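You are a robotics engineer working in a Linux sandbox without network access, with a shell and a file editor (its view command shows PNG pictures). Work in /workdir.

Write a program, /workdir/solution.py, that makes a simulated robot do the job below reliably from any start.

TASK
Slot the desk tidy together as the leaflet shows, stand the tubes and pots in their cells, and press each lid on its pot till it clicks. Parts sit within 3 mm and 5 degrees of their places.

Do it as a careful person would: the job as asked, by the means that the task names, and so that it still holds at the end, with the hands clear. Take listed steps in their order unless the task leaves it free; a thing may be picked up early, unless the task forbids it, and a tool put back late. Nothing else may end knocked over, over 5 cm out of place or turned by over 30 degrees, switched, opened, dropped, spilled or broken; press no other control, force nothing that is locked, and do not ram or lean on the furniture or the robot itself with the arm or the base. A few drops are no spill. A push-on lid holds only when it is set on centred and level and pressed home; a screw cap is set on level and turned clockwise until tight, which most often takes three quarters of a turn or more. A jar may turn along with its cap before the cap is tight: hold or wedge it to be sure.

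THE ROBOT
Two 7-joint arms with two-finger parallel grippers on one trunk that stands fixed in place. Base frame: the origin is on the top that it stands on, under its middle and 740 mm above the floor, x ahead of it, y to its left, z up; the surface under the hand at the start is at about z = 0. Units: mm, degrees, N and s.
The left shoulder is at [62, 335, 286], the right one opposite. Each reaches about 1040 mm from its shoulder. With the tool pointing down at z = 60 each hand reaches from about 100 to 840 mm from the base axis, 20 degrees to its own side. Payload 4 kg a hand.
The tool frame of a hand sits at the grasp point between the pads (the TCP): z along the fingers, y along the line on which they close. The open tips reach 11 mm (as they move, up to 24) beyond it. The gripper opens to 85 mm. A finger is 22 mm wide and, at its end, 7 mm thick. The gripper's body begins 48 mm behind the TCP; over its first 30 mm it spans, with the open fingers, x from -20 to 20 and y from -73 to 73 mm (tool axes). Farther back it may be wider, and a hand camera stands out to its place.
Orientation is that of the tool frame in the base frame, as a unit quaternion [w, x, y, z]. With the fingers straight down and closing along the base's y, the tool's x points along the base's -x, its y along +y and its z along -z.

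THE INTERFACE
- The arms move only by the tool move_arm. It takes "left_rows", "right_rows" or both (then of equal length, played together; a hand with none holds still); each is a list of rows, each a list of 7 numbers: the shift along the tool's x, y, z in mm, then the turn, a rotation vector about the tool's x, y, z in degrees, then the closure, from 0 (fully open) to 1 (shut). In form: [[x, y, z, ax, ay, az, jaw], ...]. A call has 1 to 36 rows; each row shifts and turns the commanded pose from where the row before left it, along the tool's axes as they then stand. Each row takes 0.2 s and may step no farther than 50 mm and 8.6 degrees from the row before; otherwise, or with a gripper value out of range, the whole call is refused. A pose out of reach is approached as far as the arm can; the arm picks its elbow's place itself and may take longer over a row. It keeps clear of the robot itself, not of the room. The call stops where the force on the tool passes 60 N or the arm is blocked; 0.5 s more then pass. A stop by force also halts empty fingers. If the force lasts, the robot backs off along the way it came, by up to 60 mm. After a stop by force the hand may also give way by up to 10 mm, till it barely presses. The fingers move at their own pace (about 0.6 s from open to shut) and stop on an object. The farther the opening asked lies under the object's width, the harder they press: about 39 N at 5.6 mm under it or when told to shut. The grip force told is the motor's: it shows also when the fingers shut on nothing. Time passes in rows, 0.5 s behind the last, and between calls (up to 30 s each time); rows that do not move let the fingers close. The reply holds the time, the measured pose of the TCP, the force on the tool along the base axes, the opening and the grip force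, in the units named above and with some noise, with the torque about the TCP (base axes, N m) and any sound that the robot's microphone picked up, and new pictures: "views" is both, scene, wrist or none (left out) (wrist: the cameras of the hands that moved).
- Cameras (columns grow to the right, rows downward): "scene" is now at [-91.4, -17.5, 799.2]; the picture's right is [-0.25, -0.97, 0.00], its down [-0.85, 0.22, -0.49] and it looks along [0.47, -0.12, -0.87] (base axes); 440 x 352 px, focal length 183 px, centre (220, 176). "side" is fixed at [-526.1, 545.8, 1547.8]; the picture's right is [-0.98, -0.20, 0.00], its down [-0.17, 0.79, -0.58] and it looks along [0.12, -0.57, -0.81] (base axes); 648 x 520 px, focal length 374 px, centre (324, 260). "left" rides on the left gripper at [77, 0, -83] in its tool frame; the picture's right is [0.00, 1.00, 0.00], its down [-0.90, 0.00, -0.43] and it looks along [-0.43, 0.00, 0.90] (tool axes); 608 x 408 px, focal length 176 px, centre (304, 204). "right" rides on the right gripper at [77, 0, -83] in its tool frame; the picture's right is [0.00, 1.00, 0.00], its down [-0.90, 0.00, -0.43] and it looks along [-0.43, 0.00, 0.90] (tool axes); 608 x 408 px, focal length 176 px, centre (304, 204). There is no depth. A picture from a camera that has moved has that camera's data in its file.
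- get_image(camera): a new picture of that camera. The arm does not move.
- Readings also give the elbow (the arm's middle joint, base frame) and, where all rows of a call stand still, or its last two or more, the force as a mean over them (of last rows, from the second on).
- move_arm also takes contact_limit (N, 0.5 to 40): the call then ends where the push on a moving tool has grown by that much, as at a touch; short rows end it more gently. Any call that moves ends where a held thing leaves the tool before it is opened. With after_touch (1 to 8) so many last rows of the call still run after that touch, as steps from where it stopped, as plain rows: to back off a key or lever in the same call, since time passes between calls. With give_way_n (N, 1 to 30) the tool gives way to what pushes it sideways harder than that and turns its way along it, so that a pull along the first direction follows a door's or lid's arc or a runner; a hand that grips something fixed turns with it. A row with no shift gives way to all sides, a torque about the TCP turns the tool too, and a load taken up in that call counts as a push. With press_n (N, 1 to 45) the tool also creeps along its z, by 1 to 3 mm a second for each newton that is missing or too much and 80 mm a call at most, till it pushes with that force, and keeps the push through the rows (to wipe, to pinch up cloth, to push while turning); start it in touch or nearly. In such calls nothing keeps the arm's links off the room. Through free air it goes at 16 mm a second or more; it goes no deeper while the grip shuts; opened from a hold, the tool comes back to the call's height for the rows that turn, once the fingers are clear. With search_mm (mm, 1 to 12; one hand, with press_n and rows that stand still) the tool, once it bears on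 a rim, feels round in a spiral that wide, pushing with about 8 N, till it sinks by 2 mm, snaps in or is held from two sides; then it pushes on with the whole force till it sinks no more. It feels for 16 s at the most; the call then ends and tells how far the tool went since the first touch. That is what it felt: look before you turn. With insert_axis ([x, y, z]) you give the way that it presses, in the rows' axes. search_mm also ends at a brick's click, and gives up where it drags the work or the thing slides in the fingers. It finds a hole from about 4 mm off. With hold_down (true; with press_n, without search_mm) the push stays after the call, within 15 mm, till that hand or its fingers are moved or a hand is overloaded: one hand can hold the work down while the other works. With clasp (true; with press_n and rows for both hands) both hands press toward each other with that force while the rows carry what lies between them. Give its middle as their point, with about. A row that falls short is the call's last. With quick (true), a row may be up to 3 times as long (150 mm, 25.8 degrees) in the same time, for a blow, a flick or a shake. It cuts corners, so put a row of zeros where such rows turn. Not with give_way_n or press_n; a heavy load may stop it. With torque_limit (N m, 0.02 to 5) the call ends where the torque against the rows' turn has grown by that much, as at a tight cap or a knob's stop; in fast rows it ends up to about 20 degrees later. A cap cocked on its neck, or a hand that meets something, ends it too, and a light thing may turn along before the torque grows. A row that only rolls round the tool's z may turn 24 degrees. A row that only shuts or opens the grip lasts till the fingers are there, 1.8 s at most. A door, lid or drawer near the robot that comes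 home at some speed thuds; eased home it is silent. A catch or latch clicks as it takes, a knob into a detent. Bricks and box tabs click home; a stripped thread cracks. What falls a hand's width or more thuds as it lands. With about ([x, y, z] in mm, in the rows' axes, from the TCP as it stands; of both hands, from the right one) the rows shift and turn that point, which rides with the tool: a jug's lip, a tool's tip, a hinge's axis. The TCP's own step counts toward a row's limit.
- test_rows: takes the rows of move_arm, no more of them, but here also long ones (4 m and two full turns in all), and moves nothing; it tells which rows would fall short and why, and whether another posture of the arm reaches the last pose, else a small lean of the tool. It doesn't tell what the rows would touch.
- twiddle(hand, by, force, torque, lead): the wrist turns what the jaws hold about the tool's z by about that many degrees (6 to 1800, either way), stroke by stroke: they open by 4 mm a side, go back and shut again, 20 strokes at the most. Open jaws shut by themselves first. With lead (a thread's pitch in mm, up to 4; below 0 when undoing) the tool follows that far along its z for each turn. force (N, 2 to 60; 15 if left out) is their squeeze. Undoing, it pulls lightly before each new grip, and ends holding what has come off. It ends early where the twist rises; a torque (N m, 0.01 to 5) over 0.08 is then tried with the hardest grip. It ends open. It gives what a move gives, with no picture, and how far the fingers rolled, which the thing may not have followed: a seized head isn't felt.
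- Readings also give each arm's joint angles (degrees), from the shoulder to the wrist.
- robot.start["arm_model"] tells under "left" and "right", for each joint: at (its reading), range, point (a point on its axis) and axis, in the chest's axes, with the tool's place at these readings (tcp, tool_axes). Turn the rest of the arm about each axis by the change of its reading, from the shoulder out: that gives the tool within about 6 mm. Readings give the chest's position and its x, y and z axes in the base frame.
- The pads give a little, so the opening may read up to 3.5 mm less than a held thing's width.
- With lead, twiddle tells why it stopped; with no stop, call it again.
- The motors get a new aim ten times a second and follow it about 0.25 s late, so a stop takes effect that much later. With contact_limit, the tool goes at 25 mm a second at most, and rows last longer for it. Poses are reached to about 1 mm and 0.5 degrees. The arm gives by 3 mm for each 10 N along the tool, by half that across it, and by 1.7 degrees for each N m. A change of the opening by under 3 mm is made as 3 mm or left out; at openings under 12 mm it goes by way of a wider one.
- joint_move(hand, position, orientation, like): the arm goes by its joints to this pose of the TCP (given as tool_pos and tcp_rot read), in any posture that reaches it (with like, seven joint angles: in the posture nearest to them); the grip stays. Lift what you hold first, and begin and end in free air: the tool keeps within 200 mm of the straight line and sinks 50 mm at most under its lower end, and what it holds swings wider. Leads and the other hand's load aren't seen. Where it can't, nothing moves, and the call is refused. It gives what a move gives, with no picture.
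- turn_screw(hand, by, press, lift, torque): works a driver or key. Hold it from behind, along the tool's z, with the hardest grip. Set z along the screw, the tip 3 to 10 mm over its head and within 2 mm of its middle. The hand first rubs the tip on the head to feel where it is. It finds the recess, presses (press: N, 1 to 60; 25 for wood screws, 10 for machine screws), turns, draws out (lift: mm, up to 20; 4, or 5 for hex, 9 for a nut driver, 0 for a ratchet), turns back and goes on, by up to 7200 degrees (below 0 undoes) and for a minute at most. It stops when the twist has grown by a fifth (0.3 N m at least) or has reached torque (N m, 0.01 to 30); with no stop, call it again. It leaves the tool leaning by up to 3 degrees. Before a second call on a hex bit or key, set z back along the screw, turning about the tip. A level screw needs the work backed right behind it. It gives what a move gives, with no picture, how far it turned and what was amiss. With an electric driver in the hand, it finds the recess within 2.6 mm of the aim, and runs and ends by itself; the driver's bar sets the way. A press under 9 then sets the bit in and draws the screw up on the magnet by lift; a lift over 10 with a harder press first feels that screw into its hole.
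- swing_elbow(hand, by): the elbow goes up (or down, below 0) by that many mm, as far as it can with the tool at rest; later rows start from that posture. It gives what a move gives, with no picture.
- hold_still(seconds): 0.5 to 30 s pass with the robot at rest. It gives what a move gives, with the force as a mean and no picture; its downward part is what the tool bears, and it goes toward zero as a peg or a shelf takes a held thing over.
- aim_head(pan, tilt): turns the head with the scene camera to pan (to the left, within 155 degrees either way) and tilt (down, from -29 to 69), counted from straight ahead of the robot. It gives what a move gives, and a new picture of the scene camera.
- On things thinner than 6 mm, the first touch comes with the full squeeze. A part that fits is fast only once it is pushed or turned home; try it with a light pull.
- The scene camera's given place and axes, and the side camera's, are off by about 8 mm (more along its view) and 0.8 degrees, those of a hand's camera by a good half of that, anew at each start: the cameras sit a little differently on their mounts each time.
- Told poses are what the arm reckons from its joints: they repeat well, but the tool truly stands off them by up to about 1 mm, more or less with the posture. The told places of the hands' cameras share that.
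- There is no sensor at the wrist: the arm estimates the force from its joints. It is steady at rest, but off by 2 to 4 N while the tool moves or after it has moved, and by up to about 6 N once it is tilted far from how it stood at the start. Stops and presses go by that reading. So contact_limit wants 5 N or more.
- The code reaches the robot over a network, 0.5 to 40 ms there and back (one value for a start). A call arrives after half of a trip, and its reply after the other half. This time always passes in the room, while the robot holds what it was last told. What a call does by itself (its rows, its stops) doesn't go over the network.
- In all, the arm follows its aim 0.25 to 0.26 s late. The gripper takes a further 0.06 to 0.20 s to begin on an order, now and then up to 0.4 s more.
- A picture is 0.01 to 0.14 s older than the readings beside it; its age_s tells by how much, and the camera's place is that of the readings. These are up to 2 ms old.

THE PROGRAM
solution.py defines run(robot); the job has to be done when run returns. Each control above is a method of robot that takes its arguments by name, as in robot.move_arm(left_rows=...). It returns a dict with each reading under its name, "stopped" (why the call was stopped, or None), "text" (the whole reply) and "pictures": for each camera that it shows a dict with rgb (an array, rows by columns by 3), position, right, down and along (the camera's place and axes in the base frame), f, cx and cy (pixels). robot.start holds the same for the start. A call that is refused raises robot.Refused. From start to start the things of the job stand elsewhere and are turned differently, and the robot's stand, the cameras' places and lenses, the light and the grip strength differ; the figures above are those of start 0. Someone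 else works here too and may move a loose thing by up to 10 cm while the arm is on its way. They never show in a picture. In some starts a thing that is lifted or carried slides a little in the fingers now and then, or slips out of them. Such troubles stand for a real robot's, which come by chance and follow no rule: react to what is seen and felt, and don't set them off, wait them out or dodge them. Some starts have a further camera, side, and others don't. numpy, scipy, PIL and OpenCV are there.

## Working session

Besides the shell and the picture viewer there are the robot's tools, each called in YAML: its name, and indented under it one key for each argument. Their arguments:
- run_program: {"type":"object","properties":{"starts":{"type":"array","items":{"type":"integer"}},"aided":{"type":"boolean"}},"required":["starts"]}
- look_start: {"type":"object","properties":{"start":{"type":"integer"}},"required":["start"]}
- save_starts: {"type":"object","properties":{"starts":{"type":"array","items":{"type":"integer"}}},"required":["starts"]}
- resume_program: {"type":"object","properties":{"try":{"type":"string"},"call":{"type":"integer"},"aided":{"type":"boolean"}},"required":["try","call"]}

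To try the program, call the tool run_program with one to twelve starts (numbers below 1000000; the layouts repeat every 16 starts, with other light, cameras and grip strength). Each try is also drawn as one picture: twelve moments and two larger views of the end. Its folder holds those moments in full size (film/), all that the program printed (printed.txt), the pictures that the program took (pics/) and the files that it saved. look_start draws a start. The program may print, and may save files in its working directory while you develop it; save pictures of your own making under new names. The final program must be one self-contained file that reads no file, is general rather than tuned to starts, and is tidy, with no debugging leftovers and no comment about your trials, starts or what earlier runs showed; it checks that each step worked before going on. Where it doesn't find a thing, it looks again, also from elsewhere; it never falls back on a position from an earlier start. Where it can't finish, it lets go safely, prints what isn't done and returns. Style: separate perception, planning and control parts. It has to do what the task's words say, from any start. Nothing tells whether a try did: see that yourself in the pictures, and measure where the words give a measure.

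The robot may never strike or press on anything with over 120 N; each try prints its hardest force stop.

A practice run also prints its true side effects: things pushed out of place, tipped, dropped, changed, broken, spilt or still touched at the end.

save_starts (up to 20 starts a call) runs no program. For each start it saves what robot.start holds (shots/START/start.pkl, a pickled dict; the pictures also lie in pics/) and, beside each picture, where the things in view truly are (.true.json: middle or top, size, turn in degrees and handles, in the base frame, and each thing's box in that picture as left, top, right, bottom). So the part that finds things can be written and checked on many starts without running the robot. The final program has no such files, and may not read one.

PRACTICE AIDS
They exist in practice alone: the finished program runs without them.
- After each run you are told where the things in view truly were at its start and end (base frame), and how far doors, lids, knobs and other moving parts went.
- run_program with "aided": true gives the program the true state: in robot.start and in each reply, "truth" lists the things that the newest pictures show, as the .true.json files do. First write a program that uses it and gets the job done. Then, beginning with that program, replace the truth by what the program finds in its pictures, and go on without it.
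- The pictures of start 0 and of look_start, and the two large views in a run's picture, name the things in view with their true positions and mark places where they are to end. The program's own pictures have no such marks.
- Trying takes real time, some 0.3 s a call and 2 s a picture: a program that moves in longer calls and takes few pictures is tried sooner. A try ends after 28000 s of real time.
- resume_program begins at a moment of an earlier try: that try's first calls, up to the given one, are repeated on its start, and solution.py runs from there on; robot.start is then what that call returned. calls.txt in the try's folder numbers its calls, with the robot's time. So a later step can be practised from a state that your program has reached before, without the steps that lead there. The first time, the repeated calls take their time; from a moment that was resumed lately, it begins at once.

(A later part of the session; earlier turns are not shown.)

```bash
cd /workdir/dev/src; cat 27_fallen.py 28_held.py
```

```text
def brownness(rgb):
    """A measure of colour that shadows hardly change: grey board is low in it, wood middling, brown board high."""
    logs = np.log(rgb + 6.0)
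    return logs[..., 0] - logs[..., 2] + 0.16 * logs.mean(-1)


def likeness(part, rgb, wood):
    """How far each pixel's colour speaks for the part, from -1 to 1, where bare wood shows the colour `wood`."""
    if isinstance(part, Panel):
        browner = brownness(rgb) - brownness(wood)
        greener = np.log((rgb[..., 1] + 6.0) / (rgb[..., 0] + 6.0) * wood[0] / wood[1])
        votes = np.min([browner - part.shade[0], part.shade[1] - browner, 0.3 - greener], 0) / 0.06
    else:
        votes = 4.0 * tint(part, rgb.reshape(-1, 3)).reshape(rgb.shape[:2]) - 1.0
    return np.clip(votes, -1.0, 1.0) * np.clip(rgb.max(-1) / 60.0, 0.0, 1.0) ** 2


class Witness:
    """What a view shows beyond the known things: colours, at half its size, and edges."""

    def __init__(self, view, scene, look_alikes):
        self.view, self.votes = view, None
        rows, columns = np.mgrid[0:view.rgb.shape[0]:2, 0:view.rgb.shape[1]:2] + 0.5
        rays = view.camera.apply(np.dstack([(np.dstack([columns, rows]) - view.centre) / view.focal, np.ones_like(rows)]))
        trays, parts, alike = (np.min([solid.entry(view.camera.pos, rays) for solid in solids], 0).clip(max=2000.0)
                               for solids in (map(Solid, scene.trays()), scene.solids(), look_alikes))
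        self.depth = np.float32(np.minimum(trays, parts))
        self.rgb = cv2.resize(view.rgb, rows.shape[::-1], interpolation=cv2.INTER_AREA)
        self.wood = self.rgb[(view.free[::2, ::2] > 0) & (trays < parts)]
        self.explained = cv2.dilate(np.uint8(alike < np.minimum(trays, parts + 1.0)), np.ones((3, 3))) > 0
        logs = cv2.GaussianBlur(np.log(view.rgb + 15.0), (0, 0), 0.8)
        slopes = (np.gradient(logs, axis=1) + 1j * np.gradient(logs, axis=0)) ** 2
        known = np.kron(cv2.morphologyEx(self.depth, cv2.MORPH_GRADIENT, np.ones((3, 3))) > 14.0, np.ones((2, 2)))
        slopes = slopes.mean(-1) / (np.abs(slopes).mean(-1) + 0.035 ** 2) * view.free * (1.0 - 0.6 * known)
        self.edges = cv2.GaussianBlur(np.float32(np.dstack([slopes.real, slopes.imag])), (0, 0), 0.8)

    def ask_for(self, part, wood):
        votes = np.minimum(likeness(part, self.rgb, wood), np.where(self.explained, 0.2, 1.0))
        self.votes = np.float32(votes * self.view.free[::2, ::2])

    def _sight(self, points):
        view = self.view
        pixels = view.project(points)
        depth = view.pick(self.depth, pixels / 2 - 0.25, cv2.INTER_NEAREST)
        return pixels, (points - view.camera.pos) @ view.camera.rot[:, 2] < depth + 4.0

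    def colour(self, points):
        """How far the colour at rows of points speaks for the part asked for; 0 where they are hidden."""
        pixels, in_sight = self._sight(points)
        return self.view.pick(self.votes, pixels / 2 - 0.25) * in_sight

    def halo(self, corners):
        """How far the colour just outside the outline of each row of corners speaks for the part too."""
        pixels, ways = self.view.project(corners), circle(1.0, 0.0, 12)[:, :2]
        middles = pixels.mean(1, keepdims=True)
        reach = ((pixels - middles) @ ways.T).max(1) + 4.0
        return self.view.pick(self.votes, (middles + reach[..., None] * ways) / 2 - 0.25).clip(0.0).mean(1)

    def lines(self, points, ahead):
        """How well the picture's edges run from rows of points toward those ahead, from -1 to 1."""
        pixels, in_sight = self._sight(points)
        run, edges = (self.view.project(ahead) - pixels) @ [1, 1j], self.view.pick(self.edges, pixels) @ [1, -1j]
        return -(edges * run ** 2).real / (np.abs(run) ** 2 + 1e-3) * in_sight


def panel_lines(panel, x=0.0, spacing=4.0):
    """The border and the sides of the notches in a plane of a panel."""
    border = panel.border() + [x, 0.0, 0.0]
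    return (sum(line_edge(a, b, unit((a + b) / 2 - border.mean(0)), ANY_CHANGE, 0, spacing)
                for a, b in zip(border, np.roll(border, -1, 0)))
            + sum(line_edge([x, y + side * NOTCH / 2, low + 1.0], [x, y + side * NOTCH / 2, high - 1.0], [0, side, 0],
                            ANY_CHANGE, NOTCHES, spacing) for y, low, high in panel.notches for side in (-1, 1)))


class Search:
    """A search for a part that may lie any way up.  Many poses are tried at once, each as its middle and its axes."""

    def __init__(self, views, part, scene):
        self.part = part
        unlike = [other for other in PARTS if isinstance(other, Panel) and not isinstance(part, Panel)]
        self.witnesses = [Witness(view, scene, [*scene.solids(but=unlike), *map(Solid, scene.leaflets())]) for view in views]
        wood = np.concatenate([witness.wood for witness in self.witnesses])
        for witness in self.witnesses:
            witness.ask_for(part, np.median(wood, 0) if len(wood) else np.array([200.0, 175.0, 145.0]))
        self.tops = np.concatenate([pose.apply(other.outline()[::4]) for other, pose in scene.poses().items()])
        self.supports = KDTree(self.tops)
        self.random = np.random.default_rng(0)

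    def _placed(self, points, middles, axes):
        return (points - self.part.middle) @ axes.transpose(0, 2, 1) + middles[:, None]

    def _cuts(self, middles, axes):
        """How many points on the tops of known things lie above the panel."""
        panel, tops = self.part, self.tops[np.linalg.norm(self.tops - middles.mean(0), axis=1) < 260.0]
        local = (tops - middles[:, None]) @ axes + panel.middle
        drop = local[..., 0] / np.where(np.abs(axes[:, 2:, 0]) < 0.05, 0.05, axes[:, 2:, 0])
        y, z = local[..., 1] - drop * axes[:, 2:, 1], local[..., 2] - drop * axes[:, 2:, 2]
        return ((drop > 6.0) & (np.abs(y) < panel.half_length - 4.0) & (z > 4.0) & (z < panel.top(y) - 4.0)).sum(1)

    def _afloat(self, middles, lowest):
        """How unlikely it is that the part rests as high as it does, for want of a known thing near it."""
        gaps = self.supports.query(middles)[0] - np.linalg.norm(self.part.corners() - self.part.middle, axis=1).max()
        return 0.03 * np.minimum(lowest - BASE_TOP - 10.0, gaps + 20.0).clip(0.0)

    def _panel_scores(self, middles, axes, sharp):
        panel, lines, border = self.part, panel_lines(self.part, spacing=12.0), self.part.border(6.0)
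        halo = np.linspace(border, np.roll(border, -1, 0), 4, endpoint=False).reshape(-1, 3)
        inside, outside, starts, ends = (self._placed(points, middles, axes) for points in
                                         (panel.filling(), halo, lines.points, lines.points + lines.along))
        scores = []
        for witness in self.witnesses:
            facing = (unit(witness.view.camera.pos - middles) * axes[:, :, 0]).sum(1)
            score = np.abs(facing) ** 0.5 * (witness.colour(inside).mean(1) - witness.colour(outside).clip(0.0).mean(1))
            to_face = (np.sign(facing)[:, None] * BOARD / 2 * axes[:, :, 0])[:, None]
            scores.append(score + 1.5 * witness.lines(starts + to_face, ends + to_face).mean(1) if sharp else score)
        return np.mean(scores, 0) - 0.1 * self._cuts(middles, axes).clip(max=5)

    def scores(self, middles, axes, sharp=True):
        """How well the views bear the poses out: by colour, and with `sharp` by edges too."""
        corners = self._placed(self.part.corners(), middles, axes)
        lowest = corners[..., 2].min(1)
        unlikely = -0.1 * lowest.clip(max=0.0) + self._afloat(middles, lowest)
        if isinstance(self.part, Panel):
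            return self._panel_scores(middles, axes, sharp) - unlikely
        inside = self._placed(self.part.filling(), middles, axes)
        return np.mean([witness.colour(inside).mean(1) - witness.halo(corners) for witness in self.witnesses], 0) - unlikely

    def _scatter(self, place, reach, number, yaw=None):
        """Random poses round a place, most of them such as things come to rest in; with a yaw, leaning ones about along it."""
        def often(usual, unusual):
            return np.where(self.random.random(number) < 0.6, usual, unusual)

        uniform = partial(self.random.uniform, size=number)
        if yaw is None:
            angles = np.c_[often(self.random.choice([-90, 0, 90], number) + uniform(-12, 12), uniform(-180, 180)),
                           often(uniform(-3, 3), self.random.normal(0, 18, number)), uniform(0, 360)]
            rest = often(uniform(0, BASE_TOP), uniform(0, 90))
        else:
            angles, rest = np.c_[uniform(-60, 60), uniform(-2, 2), yaw + uniform(-6, 6)], uniform(RACK_FLOOR, BASE_TOP + 2.0)
        axes = Rotation.from_euler("yxz", angles, degrees=True).as_matrix()
        lowest = self._placed(self.part.corners(), np.zeros((number, 3)), axes)[..., 2].min(1)
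        return place * [1, 1, 0] + np.c_[uniform(-reach, reach), uniform(-reach, reach), rest - lowest], axes

    def guesses(self, place, reach, yaw=None, count=8):
        """The likeliest poses round a place: the best of many, improved by ever smaller random steps."""
        batches = [self._scatter(place, reach, 10000, yaw) for _ in range(6 if yaw is None else 2)]
        scores = np.concatenate([self.scores(*batch, sharp=yaw is not None) for batch in batches])
        middles, axes = (np.concatenate(values) for values in zip(*batches))
        rounds = list(zip((1000, 600, 400, 300, 200, 150, 100, 60, 60, 60), np.geomspace(12.0, 1.5, 10)))
        for keep, step in rounds if yaw is None else rounds[5:]:
            brood = 6000 // keep
            parents = np.repeat(np.argsort(-scores)[:keep], brood)
            steps = step * self.random.normal(size=(len(parents), 6)) * self.random.random((len(parents), 1))
            steps[::brood] = 0.0
            middles, axes = middles[parents] + steps[:, :3], axes[parents] @ turn(steps[:, 3:] * [1, 2, 1])
            scores = self.scores(middles, axes, sharp=step < 7.0)
            best = scores.reshape(keep, brood).argmax(1) + brood * np.arange(keep)
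            middles, axes, scores = middles[best], axes[best], scores[best]
        poses = []
        for index in np.argsort(-scores):
            pose = Pose(middles[index] - axes[index] @ self.part.middle, axes[index])
            if all(np.linalg.norm(pose.pos - other.pos) > 5.0 for other in poses):
                poses.append(pose)
        return poses[:count]


def likely_place(views, part, scene):
    """The place on the table where the views show a fallen cup's or a lid's colour best."""
    search, grid = Search(views, part, scene), Area(*TABLE, 8.0)
    middles = np.c_[grid.x.ravel(), grid.y.ravel(), np.full(grid.x.size, min(part.height / 2, CUP_RADIUS))]
    ways_up = [about_z(yaw) @ turn([0.0, 90.0 * isinstance(part, Cup), 0.0]) for yaw in (0.0, 45.0, 90.0, 135.0)]
    scores = np.max([search.scores(middles, np.tile(axes, (len(middles), 1, 1))) for axes in ways_up], 0)
    return middles[scores.argmax()] * [1, 1, 0]


def edges_any_way(part, view, pose):
    """The edges that a part shows plainly in the view."""
    eye = pose.local(view.camera.pos)
    if isinstance(part, Panel):
        lines = panel_lines(part, math.copysign(BOARD / 2, eye[0]))
        sight = unit(eye - lines.points)
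        return lines[np.where(lines.label == NOTCHES, np.abs(sight[:, 0]) > 0.35, (sight * lines.across).sum(1) < 0.15)]
    if isinstance(part, Cup):
        bodies, ends = [cylinder(CUP_RADIUS, 0.0, part.height)], circle_edge(CUP_BORE, part.height * (eye[2] > 0.0), -1.0)
        plain = np.abs(unit(eye - ends.points)[:, 2]) > 0.2 if not 0.0 < eye[2] < part.height else []
    else:
        bodies = [cylinder(CUP_RADIUS, PLUG, LID_DISC), cylinder(CUP_BORE, 0.0, PLUG),
                  cylinder(KNOB_RADIUS, LID_DISC, part.height, 12)]
        ends = circle_edge(KNOB_RADIUS, part.height, 1.0, BLUE, KNOB, 20)
        plain = unit(eye - ends.points)[:, 2] > 0.2
    return silhouette(view, pose, bodies, ANY_CHANGE) + ends[plain]


def fit_any_way(views, part, guess, blockers=(), reaches=(5, 3, 2, 1.5), slack=(6, 6, 6, 8, 8, 8)):
    """A part's pose near the guess, whichever way up it is."""
    panels = [(part, level(0.0, 0.0, 0.0))] if isinstance(part, Panel) else []
    return fit_edges(views, partial(edges_any_way, part), guess, [*slack[:5], slack[5] * len(panels)], reaches, blockers,
                     panels=panels)


def find_any_way(views, part, scene, place, reach):
    """The likeliest pose for a part that has fallen round a place.

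    A panel is known by its colour, flutes and notches; it is likelier to lie flat, or to stand in or by its groove."""
    search, blockers = Search(views, part, scene), [*scene.solids(), *map(Solid, scene.trays(BASE_TOP - 3.0))]

    def judged(guess, favour=1.0, **options):
        fit = fit_any_way(views, part, guess, blockers, **options)
        score, colour = (search.scores(fit.pose.apply([part.middle]), fit.pose.rot[None], sharp)[0] for sharp in (True, False))
        flutes = fit.count(FLUTES) / max(40, sum(match.expected for match in fit.matches[len(views):]))
        marks = np.clip(max(colour, 0.0) / 0.5 + flutes / 0.6 + fit.count(NOTCHES) / 150, 0.1, 1.0)
        sureness = favour * marks * fit.share() ** 2 * np.clip(score, 0.0, 1.0) ** 0.5
        note('judged', part, fit, score, favour)
        return sureness * favour ** 1.5 * fit.count() ** 0.7 * (1.0 + flutes), Sighting(sureness, fit.pose)

    verdicts = [judged(pose) for guess in search.guesses(place, reach) for pose in (guess, part.turned_over(guess))]
    if isinstance(part, Panel):
        for groove in (scene.seat(part), scene.base @ part.home):
            if np.linalg.norm(groove.pos - place) < reach:
                verdicts += [judged(guess) for guess in search.guesses(groove.pos, 70.0, groove.yaw, 5)]
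                verdicts.append(judged(groove, 1.4, reaches=(2, 1.5), slack=(1, 0.3, 0, 0, 3, 0)))
        best = max(verdicts, key=first)[1].pose
        verdicts += [judged(part.laid_flat(best, z), 1.1, slack=(0.3, 6, 6, 8, 0, 0)) for z in (BOARD / 2, BASE_TOP + BOARD / 2)]
    return max(verdicts, key=first)[1]


def hollowness(views, pot, pose, blockers):
    """How far the views show a pot's top as a hole, which is dark or unevenly lit, and not as its even card foot."""
    total = 0.0
    for view in views:
        facing = unit(pose.local(view.camera.pos) - pot.height * UP)[2]
        disc, rim = (np.log(view.colours(pose.apply(points + pot.height * UP), blockers)[:, 0] + 6.0)
                     for points in (np.r_[circle(5.0, 0.0, 6), circle(11.0, 0.0, 12)], circle(CUP_RADIUS - 1.8, 0.0, 24)))
        if facing > 0.2 and min(len(disc), len(rim)) > 8:
            total += facing * np.clip(np.percentile(rim, 75) - np.median(disc) + 2.0 * disc.std() - 1.25, -0.6, 0.6)
    return total


def right_way_up(views, cup, pose, last, scene):
    """Which end of a cup is its top: a pot's is open; a tube's is the higher one, or the farther from where it last was."""
    ways = (pose, cup.turned_over(pose))
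    if cup in POTS:
        return max(ways, key=lambda way: hollowness(views, cup, way, scene.solids(but=[cup])))
    return min(ways, key=lambda way: np.linalg.norm(way.pos - last) + 10.0 * max(0.0, way.tilt - 95.0))


def fit_held_by_edges(views, panel, guess):
    """The pose of a panel that is held by its edges, where it may have slid along or swung."""
    fits = [fit_any_way(views, panel, guess.nudged([0, along, 0, 0, 0, swing]), reaches=(4, 2, 1.5))
            for along in (0.0, -7.0, 7.0, -14.0, 14.0) for swing in (0.0, -8.0, 8.0)]
    return max(fits, key=Fit.count)


def fit_held_by_top(views, panel, guess):
    """The pose of a panel that is held by its faces, anywhere near the guess in its own plane."""
    fits = [fit_any_way(views, panel, guess.nudged([0, along, up, pitch, 0, 0]), reaches=(4, 2, 1.5), slack=(1, 9, 9, 9, 0.5, 0.5))
            for along, up, pitch in itertools.product((0.0, -9.0, 9.0), (0.0, -8.0, 8.0, -16.0), (0.0, -6.0, 6.0))]
    return max(fits, key=Fit.count)


def flute_pattern(view, panel, held, along):
    """The zigzag on a held panel's top edge at these places along it, free of light and shade."""
    points = np.stack(np.broadcast_arrays(panel.zigzag + np.array([-1.3, 0.0, 1.3]), along[:, None], panel.top(along)[:, None]), -1)
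    pixels = view.project(held.apply(points), view.mount)
    left, middle, right = view.pick(view.shade, pixels, cv2.INTER_CUBIC).T
    pattern = np.array([left - right, 0.5 * (left + middle + right) / 3])
    pattern -= gaussian_filter1d(pattern, 12.0)
    return pattern / np.sqrt(gaussian_filter1d((pattern ** 2).sum(0), 16.0) + 0.03 ** 2)


def panel_slip(panel, held, before, now):
    """The panel's pose in the tool's frame, from how its top edge has moved since the view `before`.

    A slip is a shift along the panel, a shift up it and a turn about the pads."""
    along = np.arange(-panel.half_length - 25.0, panel.half_length + 25.0, 0.25)
    chosen = np.flatnonzero(np.abs(along) < panel.half_length + 1.0)[::3]
    old, edge = flute_pattern(before, panel, held, along)[:, chosen], along[chosen] + 1j * panel.top(along[chosen])
    coarse = np.array(list(itertools.product(np.arange(-12, 12.1, 0.75), np.arange(-2, 2.1), np.arange(-12, 12.1))))
    fine = np.array(list(itertools.product(np.linspace(-1, 1, 9), repeat=3)))

    def likeliest(sunk, *grids):
        lowered = held @ level(0.0, 0.0, -sunk)
        new, pads = flute_pattern(now, panel, lowered, along), lowered.local([0.0, 0.0, 10.0])
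        eye, pivot, slip = lowered.local(now.mount.pos) @ [0, 1, 1j], pads @ [0, 1, 1j], np.zeros(3)
        for grid in grids:
            slips = slip + grid
            ray = (edge - pivot) * np.exp(1j * np.radians(slips[:, 2:])) + pivot + slips[:, :1] + 1j * slips[:, 1:2] - eye
            seen_at = eye.real + ray.real * (panel.top(eye.real) - eye.imag) / (ray.imag - panel.slope * ray.real)
            scores = (sum(np.interp(seen_at, along, b) @ a for a, b in zip(old, new)) / len(chosen)
                      - np.linalg.norm((slips - [0.0, sunk, 0.0]) * [0.012, 0.003, 0.012], axis=1))
            slip = slips[scores.argmax()]
        return scores.max(), lowered @ Pose(pads + [0.0, *slip[:2]], turn([slip[2], 0.0, 0.0])) @ level(*-pads)

    score, pose = max((likeliest(sunk, coarse, fine) for sunk in np.arange(-4.0, 29.0, 4.0)), key=first)
    return pose if score > likeliest(0.0, np.zeros((1, 3)))[0] + 0.03 else held


@dataclass
class Hold:
    """A part in a hand: the fingers' opening, the tool's pose in the part's frame as taken and as it now is,
    and for a panel held by its top the view at the grip."""
    part: Part
    opening: float
    taken: Pose
    grasp: Pose
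    reference: View = None

    def update(self, view):
        if self.reference:
            self.grasp = panel_slip(self.part, self.taken.inverse(), self.reference, view).inverse()

    def pose(self, tool):
        return tool @ self.grasp.inverse()

    def solid(self, tool):
        return Solid(self.pose(tool).apply(self.part.corners()))
```

```bash
cd /workdir/dev/src; cat 35_plan.py
```

```text
# ======================================================================================
# Planning
# ======================================================================================

TALLEST = BASE_TOP + max(tube.height for tube in TUBES)
LOOKING_HEIGHT = TALLEST + 40.0
SWINGING_HEIGHT = TALLEST + 100.0
COLUMN_RADIUS = 72.0
UPRIGHT = 10.0
DEEPEST = 34.0


def robot_outline(arms):
    """Points on the robot's post and on the columns of its arms."""
    plate = [[x, y, 115.0] for x in (-70, 0, 40, 70) for y in (-22, 0, 22)]
    pole = [circle(22.0, z, 10) + [10.0 - 0.146 * (z - 110.0), 0.0, 0.0] for z in range(110, 600, 30)]
    columns = [circle(COLUMN_RADIUS, z, 16) + [*arm.shoulder[:2], 0.0] for arm in arms for z in range(20, 380, 30)]
    return np.concatenate([plate, circle(42.0, 80.0), *pole, *columns])


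def backdrop(scene):
    """Points on the wall, and on the leaflets that lean against it behind the slotted panels."""
    wall = [[WALL, y, z] for y in range(-700, 700, 20) for z in range(0, 500, 25)]
    leaflets = [[LEAFLET_FOOT + back, y, LEAFLET_SLOPE * back]
                for back in range(0, 200, 10) for span in LEAFLET_SPANS for y in np.linspace(*span, 30)]
    return scene.racks[RACKS[1]].apply(wall + leaflets)


def clearance(tool, opening, points):
    """How near the hand comes to any of the points; below zero it overlaps them."""
    local = tool.local(points)
    local = local[(np.abs(local[:, :2]).max(1) < 125.0) & (local[:, 2] < 50.0)]
    boxes = np.concatenate([gripper_boxes(opening), CAMERA_AND_WRIST])
    outside = np.abs(local[:, None] - boxes.mean(1)) - np.abs(boxes[:, 1] - boxes[:, 0]) / 2
    distance = np.linalg.norm(np.maximum(outside, 0.0), axis=-1) + np.minimum(outside.max(-1), 0.0)
    return distance.min(initial=30.0)


def approach_opening(part):
    return part.width + (10.0 if isinstance(part, Panel) else 14.0)


def gripping_opening(part):
    return part.width - 4.0 if isinstance(part, Cup) else 0.0


def release_opening(part):
    return part.width + (5.0 if isinstance(part, Cup) else 7.0)


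def grasps(part):
    """The ways to hold the part by its top, cheapest first: (cost, the tool's pose in the part's frame)."""
    def hold(top, depth, heading=0.0, lean=0.0, along=0.0):
        reach = tip_reach(part.width) * math.cos(math.radians(lean)) + 7.0 * math.sin(math.radians(lean))
        return pointing_down([0.0, along, top - depth + reach], heading, lean)

    if isinstance(part, Panel):
        ways = [(0.9 * (DEEPEST - depth) + 0.5 * abs(along) + 3.0 * (heading < 0), hold(part.top(along), depth, heading, 0, along))
                for depth in (DEEPEST, 27.0, 20.0, 14.0, 9.0) for heading in (90.0, -90.0)
                for along in (0, -12, 12, -28, 28, -44, 44) if depth < part.top(along) - 13.0]
    else:
        depths = (12.0,) if isinstance(part, Lid) else (DEEPEST, 27.0, 20.0, 15.0, 11.5)
        ways = [(0.4 * lean + 0.4 * (depths[0] - depth), hold(part.height, depth, 0.0, lean))
                for depth in depths for lean in (0.0, 12.0, 24.0, 34.0)]
    return [(cost - min(map(first, ways)), grasp) for cost, grasp in sorted(ways, key=first)]


def between_pads(part, grasp):
    """A grasp as it is once the pads have centred the part and squared it up."""
    if not isinstance(part, Panel):
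        return Pose(grasp.pos * [1, 0, 1], grasp.rot)
    squared = Rotation.align_vectors([np.sign(grasp.rot[0, 1]) * np.array([1.0, 0.0, 0.0])], [grasp.rot[:, 1]])[0]
    return Pose(grasp.pos * [0, 1, 1], squared.as_matrix() @ grasp.rot)


@dataclass
class Plan:
    """Which arm holds a part how, and how the part's frame is spun where it is taken and where it is put."""
    arm: object
    grasp: Pose
    spin_from: float
    spin_to: float
    cost: float


AWKWARD = 35.0
CRAMPED = 90.0


def pose_cost(arm, tool, opening, points):
    """How awkward it is to come down to this pose: over CRAMPED where the hand meets things, infinite out of reach."""
    low, high = arm.posture(tool), arm.posture(tool.at_height(max(tool.pos[2], LOOKING_HEIGHT + 60.0)))
    if low is None or high is None or abs(low[6]) > 158.0 or max(abs(low[5]), abs(high[5])) > 112.0:
        return math.inf
    room = clearance(tool, opening, points)
    strain = max(0.0, 45.0 - high[3]) + max(0.0, low[3] - 130.0) + max(0.0, abs(low[6]) - 140.0)
    return 0.4 * strain + (40.0 / (room + 0.7) if room > 0.0 else 60.0 - 30.0 * room)


def obstacles(part, scene, arms):
    """Points on all that the hand must keep off, but for the table and the trays."""
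    others = [pose.apply(other.outline()[::1 + 2 * (share < 1.0)] * [1.0, 1.0, share])
              for other, pose in scene.poses(but=[part]).items()
              for share in ((1.0,) if isinstance(other, Lid) else (1.0, 0.75, 0.5, 0.25, 0.0))]
    return np.concatenate([robot_outline(arms), backdrop(scene), *others, *scene.bumps])


def near(points, place):
    return points[np.linalg.norm(points[:, :2] - place[:2], axis=1) < 330.0]


def floor(scene, place, radius=200.0, step=7.0):
    """Points on the table and on the trays round a place."""
    grid = around(place, radius, step)
    points = np.c_[grid.x.ravel(), grid.y.ravel(), np.zeros(grid.x.size)]
    for tray in scene.trays():
        points[Solid(tray).hides(np.array([*place[:2], 1e6]), points + UP), 2] = BASE_TOP
    return points


def best_plan(part, pose, target, points, arms, working, surcharge=lambda arm, grasp: 0.0):
    """The best way to take the part from a pose to the target pose; None if there is none."""
    ends = [(pose, approach_opening(part), near(points, pose.pos)), (target, release_opening(part), near(points, target.pos))]
    spins = np.array([0.0] if isinstance(part, Panel) else np.arange(0.0, 360.0, 10.0))
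    best = Plan(None, None, 0.0, 0.0, math.inf)
    for cost, grasp in grasps(part):
        for arm in arms if cost < best.cost else []:
            costs, rolls = [], []
            for place, opening, things in ends:
                tools = [spun(place, spin) @ grasp for spin in spins]
                costs.append(np.array([pose_cost(arm, tool, opening, things) for tool in tools]))
                rolls.append(np.array([arm.roll(tool) for tool in tools]))
            total = (cost + surcharge(arm, grasp) + 5.0 * (arm is not working) + costs[0][:, None] + costs[1]
                     + 0.01 * (np.abs(rolls[0][:, None] - rolls[1]) + np.abs(rolls[0][:, None] - arm.joints[6])))
            if total.min() < best.cost:
                best = Plan(arm, grasp, *spins[list(np.unravel_index(total.argmin(), total.shape))], total.min())
    return best if best.arm else None


def astride(panel, pose, grasp):
    """Where the finger tips just straddle the top edge of a leaning panel, turned as for a grasp once it is stood up."""
    along, axes = grasp.pos[1], (panel.stood_up(pose) @ grasp).rot
    edge = pose.apply([0.0, along, panel.top(along) - 4.0])
    return Pose(edge, axes) @ level(0.0, 0.0, 4.5 - tip_reach(approach_opening(panel)))


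def plan_taking(part, scene, arms, working):
    """How to take a part by its top from where it is to its place; None if it has fallen so that this can't be done."""
    pose, target, points = scene.poses()[part], scene.base @ part.home, obstacles(part, scene, arms)
    if pose.tilt < UPRIGHT:
        return best_plan(part, pose, target, points, arms, working)
    if isinstance(part, Panel) and pose.tilt < 62.0:
        points = np.r_[points, floor(scene, pose.pos)]
        plan = best_plan(part, part.stood_up(pose), target, points, arms, working,
                         lambda arm, grasp: pose_cost(arm, astride(part, pose, grasp), approach_opening(part), points))
        return plan if plan and plan.cost < 2 * CRAMPED else None
    return None


@dataclass
class Pinch:
    """A grip across a fallen part, and the pose that the part is then brought to."""
    arm: object
    tool: Pose
    width: float
    goal: Pose
    cost: float


def edge_grips(panel, pose):
    """Grips across a lying panel, from edge to edge: (the tool's pose, the width)."""
    lengthwise = pose.rot @ unit(np.array([0.0, 1.0, panel.slope / 2]))
    closing = unit(np.cross(UP, lengthwise))
    for along, side in itertools.product((-50.0, -35.0, -18.0, 0.0, 18.0, 35.0, 50.0), (1.0, -1.0)):
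        if along * side >= 0.0:
            axes = np.array([side * lengthwise, -side * closing, np.cross(closing, lengthwise)]).T
            section = pose.apply([[x, along, z] for x in (-BOARD / 2, BOARD / 2) for z in (0.0, panel.top(along))]) @ axes
            width = np.ptp(section[:, 1]) + 11.0 * panel.slope
            middle = [*section.mean(0)[:2], section[:, 2].max() + 0.5 - tip_reach(width)]
            yield Pose(axes @ middle, axes), width


def hand_points(tool, opening):
    """Points all through a hand."""
    shares = np.array(list(itertools.product(np.linspace(0.0, 1.0, 4), repeat=3)))
    boxes = np.concatenate([gripper_boxes(opening), CAMERA_AND_WRIST])
    return tool.apply((boxes[:, :1] + shares * (boxes[:, 1:] - boxes[:, :1])).reshape(-1, 3))


MEETING_PLACE = np.array([400.0, 0.0, 250.0])


def steepness(pose):
    """How far from flat a panel lies."""
    return math.degrees(math.acos(min(1.0, abs(pose.rot[2, 0]))))


def plan_passing(panel, pose, holding, width, taker, scene, points):
    """How the taker grips a panel that the other hand holds out by its edges; None if there is no room for that."""
    other_hand = np.concatenate([hand_points(holding, width) + [shift, 0.0, 0.0] for shift in (-5.0, 5.0)])
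    plan = best_plan(panel, pose, scene.base @ panel.home, np.r_[points, other_hand], [taker], taker)
    return plan if plan and plan.cost < CRAMPED else None


def plan_handover(panel, scene, arms):
    """How one hand picks a lying panel up by its edges and holds it out, top edge first, to the other."""
    pose, points = scene.loose[panel], obstacles(panel, scene, arms)
    pinches = []
    for (tool, width), (giver, taker) in itertools.product(edge_grips(panel, pose), (arms, arms[::-1])):
        rolled = turn([45.0 * giver.mirror, 0.0, 0.0]) @ about_z(90.0 * math.copysign(1.0, pose.rot[2, 0]) * giver.mirror)
        meeting = Pose(MEETING_PLACE, rolled)
        holding = meeting @ pose.inverse() @ tool
        cost = (pose_cost(giver, tool, width + 11.0, near(points, pose.pos)) + pose_cost(giver, holding, width, points[:0])
                + 1.5 * max(0.0, steepness(pose) - 20.0))
        if cost < min((pinch.cost for pinch in pinches), default=CRAMPED):
            plan = plan_passing(panel, meeting, holding, width, taker, scene, points)
            if plan:
                pinches.append(Pinch(giver, tool, width, meeting, cost + 0.4 * plan.cost))
    return min(pinches, key=lambda pinch: pinch.cost, default=None)


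def poses_beside(panel, pose, taker):
    """Poses from which the taker sees the under face of a held-out panel, clear of its top edge."""
    below = -math.copysign(1.0, pose.rot[2, 0])
    ways = [[pose @ pointing_down([below * aside, 0.0, panel.height + 50.0], heading) for aside in (120.0, 70.0)]
            for heading in (90.0, -90.0)]
    return min(ways, key=lambda tools: pose_cost(taker, tools[1], FULL_OPENING, np.zeros((0, 3))))


def showing_pose():
    """Where a hand holds a panel up for the other to look at."""
    return pointing_down(MEETING_PLACE + 30.0 * UP, 180.0)


def poses_facing(place, arm):
    """Poses from which the arm sees the face of a panel that is held up at a place."""
    return [viewpoint(arm, place, -90.0 * arm.mirror + aside, 35.0, 270.0) for aside in (-20.0, 20.0)]


@dataclass
class Drag:
    """Where the shut fingers bear on a fallen panel, and how they shift it."""
    arm: object
    tool: Pose
    shift: np.ndarray
    cost: float


def plan_drag(panel, scene, arms):
    """How to drag a fallen panel so that it comes to lie flat, with room for the fingers at its edges."""
    pose, points = scene.loose[panel], near(obstacles(panel, scene, arms), scene.loose[panel].pos)
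    face = math.copysign(1.0, pose.rot[2, 0])
    presses = [Drag(arm, tool, None, pose_cost(arm, tool, 0.0, points) + 0.1 * abs(along) + 20.0 * abs(share - 0.5))
               for arm, along, share, heading in itertools.product(arms, (0, -25, 25), (0.5, 0.3, 0.7), range(0, 360, 30))
               for tool in [pointing_down(pose.apply([face * BOARD / 2, along, share * panel.top(along)])
                                          + tip_reach(0.0) * UP, heading)]]
    press = min(presses, key=lambda drag: drag.cost)
    lowest = min(BASE_TOP, pose.apply(panel.corners())[:, 2].min())
    flat, things = panel.laid_flat(pose, lowest + BOARD / 2), np.r_[points, floor(scene, pose.pos)]
    things = things[things[:, 2] > max(lowest + 6.0, min(BASE_TOP + 1.0, pose.apply(panel.middle)[2]))]

    def swept(moved):
        _, y, z = moved.local(things).T
        return np.sum((np.abs(y) < panel.half_length + 2.0) & (z > -2.0) & (z < panel.top(y) + 2.0))

    drags = []
    for way, length in itertools.product(range(0, 360, 30), (25.0, 45.0, 70.0, 100.0)):
        shift = about_z(way) @ [length, 0.0, 0.0]
        if steepness(pose) < 35.0 or face * pose.rot[:, 0] @ shift > 0.3 * length:
            moved = flat.shifted(shift)
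            pinch = min(pose_cost(arm, tool, width + 20.0, points) for tool, width in edge_grips(panel, moved) for arm in arms)
            cost = (press.cost + pose_cost(press.arm, press.tool.shifted(shift), 0.0, points) + pinch + 0.15 * length
                    + 4.0 * swept(moved) + swept(flat.shifted(shift / 2)) + 0.04 * apart(moved, level(*MEETING_PLACE)))
            drags.append(replace(press, shift=shift, cost=cost))
    return min((drag for drag in drags if drag.cost < 3 * CRAMPED), key=lambda drag: drag.cost, default=None)


def plan_standing_up(part, places, scene, arms):
    """How to grip a fallen cup or lid across its width and set it down at a free one of the places, turned as far up as can be."""
    pose, points = scene.loose[part], obstacles(part, scene, arms)
    toward_top, width = bearing(pose.rot[:, 2]), 2 * CUP_RADIUS
    centres = pose.apply([part.filling().mean(0), *[(part.height - 16.0) * UP] * isinstance(part, Cup)])
    here = np.r_[near(points, centres[0]), floor(scene, centres[0], 150.0, 10.0)]
    stands = [(place * [1, 1, 0], np.r_[near(points, place), floor(scene, place, 150.0, 10.0)]) for place in places]
    stands = [(place, things) for place, things in stands
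              if np.all((things[:, 2] < 1.0) | (np.linalg.norm((things - place)[:, :2], axis=1) > CUP_RADIUS + 8.0))][-4:]
    grips = [(pose_cost(arm, tool, width + 11.0, here) + 10.0 - deep, arm, tool, lean)
             for arm, centre, lean, side, deep in itertools.product(arms, centres, range(-15, 61, 15), (1, -1), (10.0, 4.0))
             for tool in [pointing_down(centre, toward_top + 90.0 + 90.0 * side, side * lean)
                          @ level(0.0, 0.0, deep - tip_reach(width))]]
    best = Pinch(None, None, width, None, 2 * CRAMPED)
    for (cost, arm, tool, lean), end_lean in itertools.product(sorted(grips, key=first), (45.0, 60.0, 75.0)):
        turned = min(pose.tilt, lean + end_lean)
        cost += 0.2 * end_lean + 1.5 * (pose.tilt - turned)
        for (place, things), spin in itertools.product(stands, range(0, 360, 20)) if cost < best.cost else []:
            axes = about_z(spin) @ turn(about_z(toward_top) @ [0.0, -turned, 0.0]) @ pose.rot
            goal = Pose(place - (part.corners() @ axes.T)[:, 2].min() * UP, axes)
            total = cost + pose_cost(arm, goal @ pose.inverse() @ tool, width + 9.0, things)
            if total < best.cost:
                best = Pinch(arm, tool, width, goal, total)
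    return best if best.arm else None


def straight(start, goal, step=40.0, spin=None):
    """Poses along the straight way to the goal; `spin` is the turn about the vertical on the way."""
    spin = wrap(goal.heading - start.heading) if spin is None else spin
    rest = turn_vector((about_z(spin) @ start.rot).T @ goal.rot)
    count = max(1, math.ceil(max(np.linalg.norm(goal.pos - start.pos) / step, (abs(spin) + np.linalg.norm(rest)) / 8.4)))
    return [Pose(start.pos + share * (goal.pos - start.pos), about_z(share * spin) @ start.rot @ turn(share * rest))
            for share in np.arange(1, count + 1) / count]


def kept_off(arm, tool):
    """The pose moved out from the post and the arms' columns, to where the hand can turn freely."""
    for centre, radius in ((np.zeros(2), 150.0), (arm.shoulder[:2], 210.0), (arm.shoulder[:2] * [1, -1], 175.0)):
        way = tool.pos[:2] - centre
        tool = tool.shifted(np.r_[unit(way) * max(0.0, radius - np.linalg.norm(way)), 0.0])
    return tool


def route(arm, goal, height):
    """Rows that go up to the height at least, across without overrunning the last joint, and down to the goal."""
    start, end = (pose.at_height(max(pose.pos[2], height)) for pose in (arm.aim, goal))
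    roll = arm.roll(end) - arm.joints[6] - wrap(arm.roll(start) - arm.joints[6])
    spin = wrap(arm.way(end) - arm.way(start)) - arm.mirror * roll
    across = [kept_off(arm, pose) for pose in straight(kept_off(arm, start), kept_off(arm, end), spin=spin)]
    poses = [arm.aim]
    for pose in [start, kept_off(arm, start), *across, end, goal]:
        step = poses[-1].inverse() @ pose
        if np.linalg.norm(step.pos) > 0.01 or np.linalg.norm(turn_vector(step.rot)) > 0.01:
            poses += straight(poses[-1], pose, 45.0)
        if (pose is start or pose is end) and abs(pose.pos[2] - (arm.aim if pose is start else goal).pos[2]) > 20.0:
            poses.append(pose)
    return poses[1:] or [goal]


def viewpoint(arm, target, heading, lean=0.0, distance=250.0, aside=0.0):
    """A tool pose from which the camera has the target in clear view."""
    tool = pointing_down(np.zeros(3), heading, lean)
    sight = about_z(heading) @ turn([0.0, -lean - 15.0, 0.0]) @ -UP
    tool = tool.shifted(target - distance * sight - tool.rot @ CAMERA_MOUNT.pos + aside * tool.rot[:, 1])
    tool = kept_off(arm, tool.at_height(max(tool.pos[2], LOOKING_HEIGHT)))
    return tool if abs(arm.roll(tool)) < 160.0 else viewpoint(arm, target, heading + 15.0, lean, distance, aside)


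def overhead(arm, target):
    """A tool pose that has the camera straight above the target, with the wrist turned little."""
    def above(heading):
        tool = pointing_down([*target[:2], max(LOOKING_HEIGHT, target[2] + 70.0)], heading)
        return tool.shifted(-CAMERA_MOUNT.pos[0] * tool.rot[:, 0])

    def cost(tool):
        roll = arm.roll(tool)
        return 4.0 * apart(tool, kept_off(arm, tool)) + abs(roll - arm.joints[6]) + 10.0 * max(0.0, abs(roll) - 150.0)

    return kept_off(arm, min((above(arm.aim.heading + spin) for spin in range(0, 360, 15)), key=cost))


def ring_poses(arm, place, points):
    """Poses that show a place aslant from four sides and from above, as far as the arm can get there."""
    def candidates(side, radii):
        for radius, heading in itertools.product(radii, np.arange(0.0, 360.0, 20.0)):
            eye = place * [1, 1, 0] + about_z(side) @ [radius, 0.0, 0.0]
            tool = pointing_down(eye + (LOOKING_HEIGHT + 35.0) * UP, heading)
            tool = tool.shifted(-CAMERA_MOUNT.pos[0] * tool.rot[:, 0])
            cost = pose_cost(arm, tool, FULL_OPENING, points)
            if -50.0 < (eye - place) @ tool.rot[:, 0] < 110.0 and apart(tool, kept_off(arm, tool)) < 1.0 and cost < 15.0:
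                yield cost - 0.2 * radius + 0.03 * abs(arm.roll(tool) - arm.joints[6]), tool

    nearest = bearing(arm.aim.pos - place) // 90 * 90
    stations = [(nearest + 90.0 * quarter, (185.0, 130.0, 75.0)) for quarter in range(4)] + [(0.0, (0.0,))]
    return [min(found, key=first)[1] for station in stations for found in [list(candidates(*station))] if found]


def calibration_poses(arm, base):
    """Poses that show the base from all round, in the order that turns the wrist least."""
    way = bearing(base.pos - arm.shoulder)
    poses = [viewpoint(arm, base.apply(BASE_TOP * UP), way + heading, lean, distance, aside)
             for heading, lean, distance, aside in ((60, 0, 280, -60), (75, -12, 240, 60), (150, 10, 260, 60),
                                                    (170, -10, 240, -60), (240, 0, 240, 30), (300, 0, 240, -30))]
    return sorted(poses, key=arm.roll, reverse=bool(arm.joints[6] > 0))


def overview_poses(arm, place, distance=300.0):
    """Poses that show a place from three sides, as far as the arm reaches them."""
    way = bearing(place - arm.shoulder)
    poses = [viewpoint(arm, place, way + heading, 0.0, distance) for heading in (90.0, 180.0, 270.0)]
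    return sorted((pose for pose in poses if arm.posture(pose) is not None), key=arm.roll, reverse=bool(arm.joints[6] > 0))


def tilt_in(panel, hold, aside, beyond):
    """A sloping panel's way into its groove, which is hardly longer than it, as poses in the base's frame.

    One lower corner dips in first, slides to the groove's end, and the rest is let down after it."""
    end = -1.0 if hold.taken.heading > 0 else 1.0
    u = panel.home.pos[0] + aside

    def corner_at(v, z, pitch):
        return Pose([u, end * v, z], turn([-end * pitch, 0.0, 0.0])) @ level(0.0, -end * panel.half_length, 0.0)

    near, far = panel.half_length - 3.5, panel.half_length + 0.9 + beyond
    dip = [corner_at(near, z, 4.0) for z in np.linspace(BASE_TOP + 3.0, BASE_TOP - 5.0, 5)]
    slide = [corner_at(v, BASE_TOP - 5.0, 4.0) for v in np.linspace(near, far, 5)[1:]]
    let_down = [corner_at(far + 1.2 * share, BASE_TOP - 5.0, 4.0 - 4.0 * share) for share in np.arange(1, 7) / 6]
    sink = [corner_at(far + 1.2, z, 0.0) for z in np.linspace(BASE_TOP - 6.5, GROOVE_FLOOR - 3.5, 5)]
    return dip, slide + let_down + sink


def entry_height(part):
    """How far above its place a part is still free of the tidy."""
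    if isinstance(part, Panel):
        return part.height + 5.0
    return 14.0 if isinstance(part, Lid) else 70.0 if part in TUBES else 56.0


def survey_poses(arm):
    """Two high poses that show the arm's half of the table."""
    if arm.side == "left":
        return [pointing_down([250, 60, 380], 90), pointing_down([400, 150, 380], 180)]
    return [pointing_down([400, -270, 380], 180), pointing_down([220, -170, 380], 270)]


def parking_pose(arm):
    """A pose that keeps the arm out of the other's way."""
    return pointing_down([330, 480, 360], 170) if arm.side == "left" else pointing_down([330, -500, 360], 190)
```

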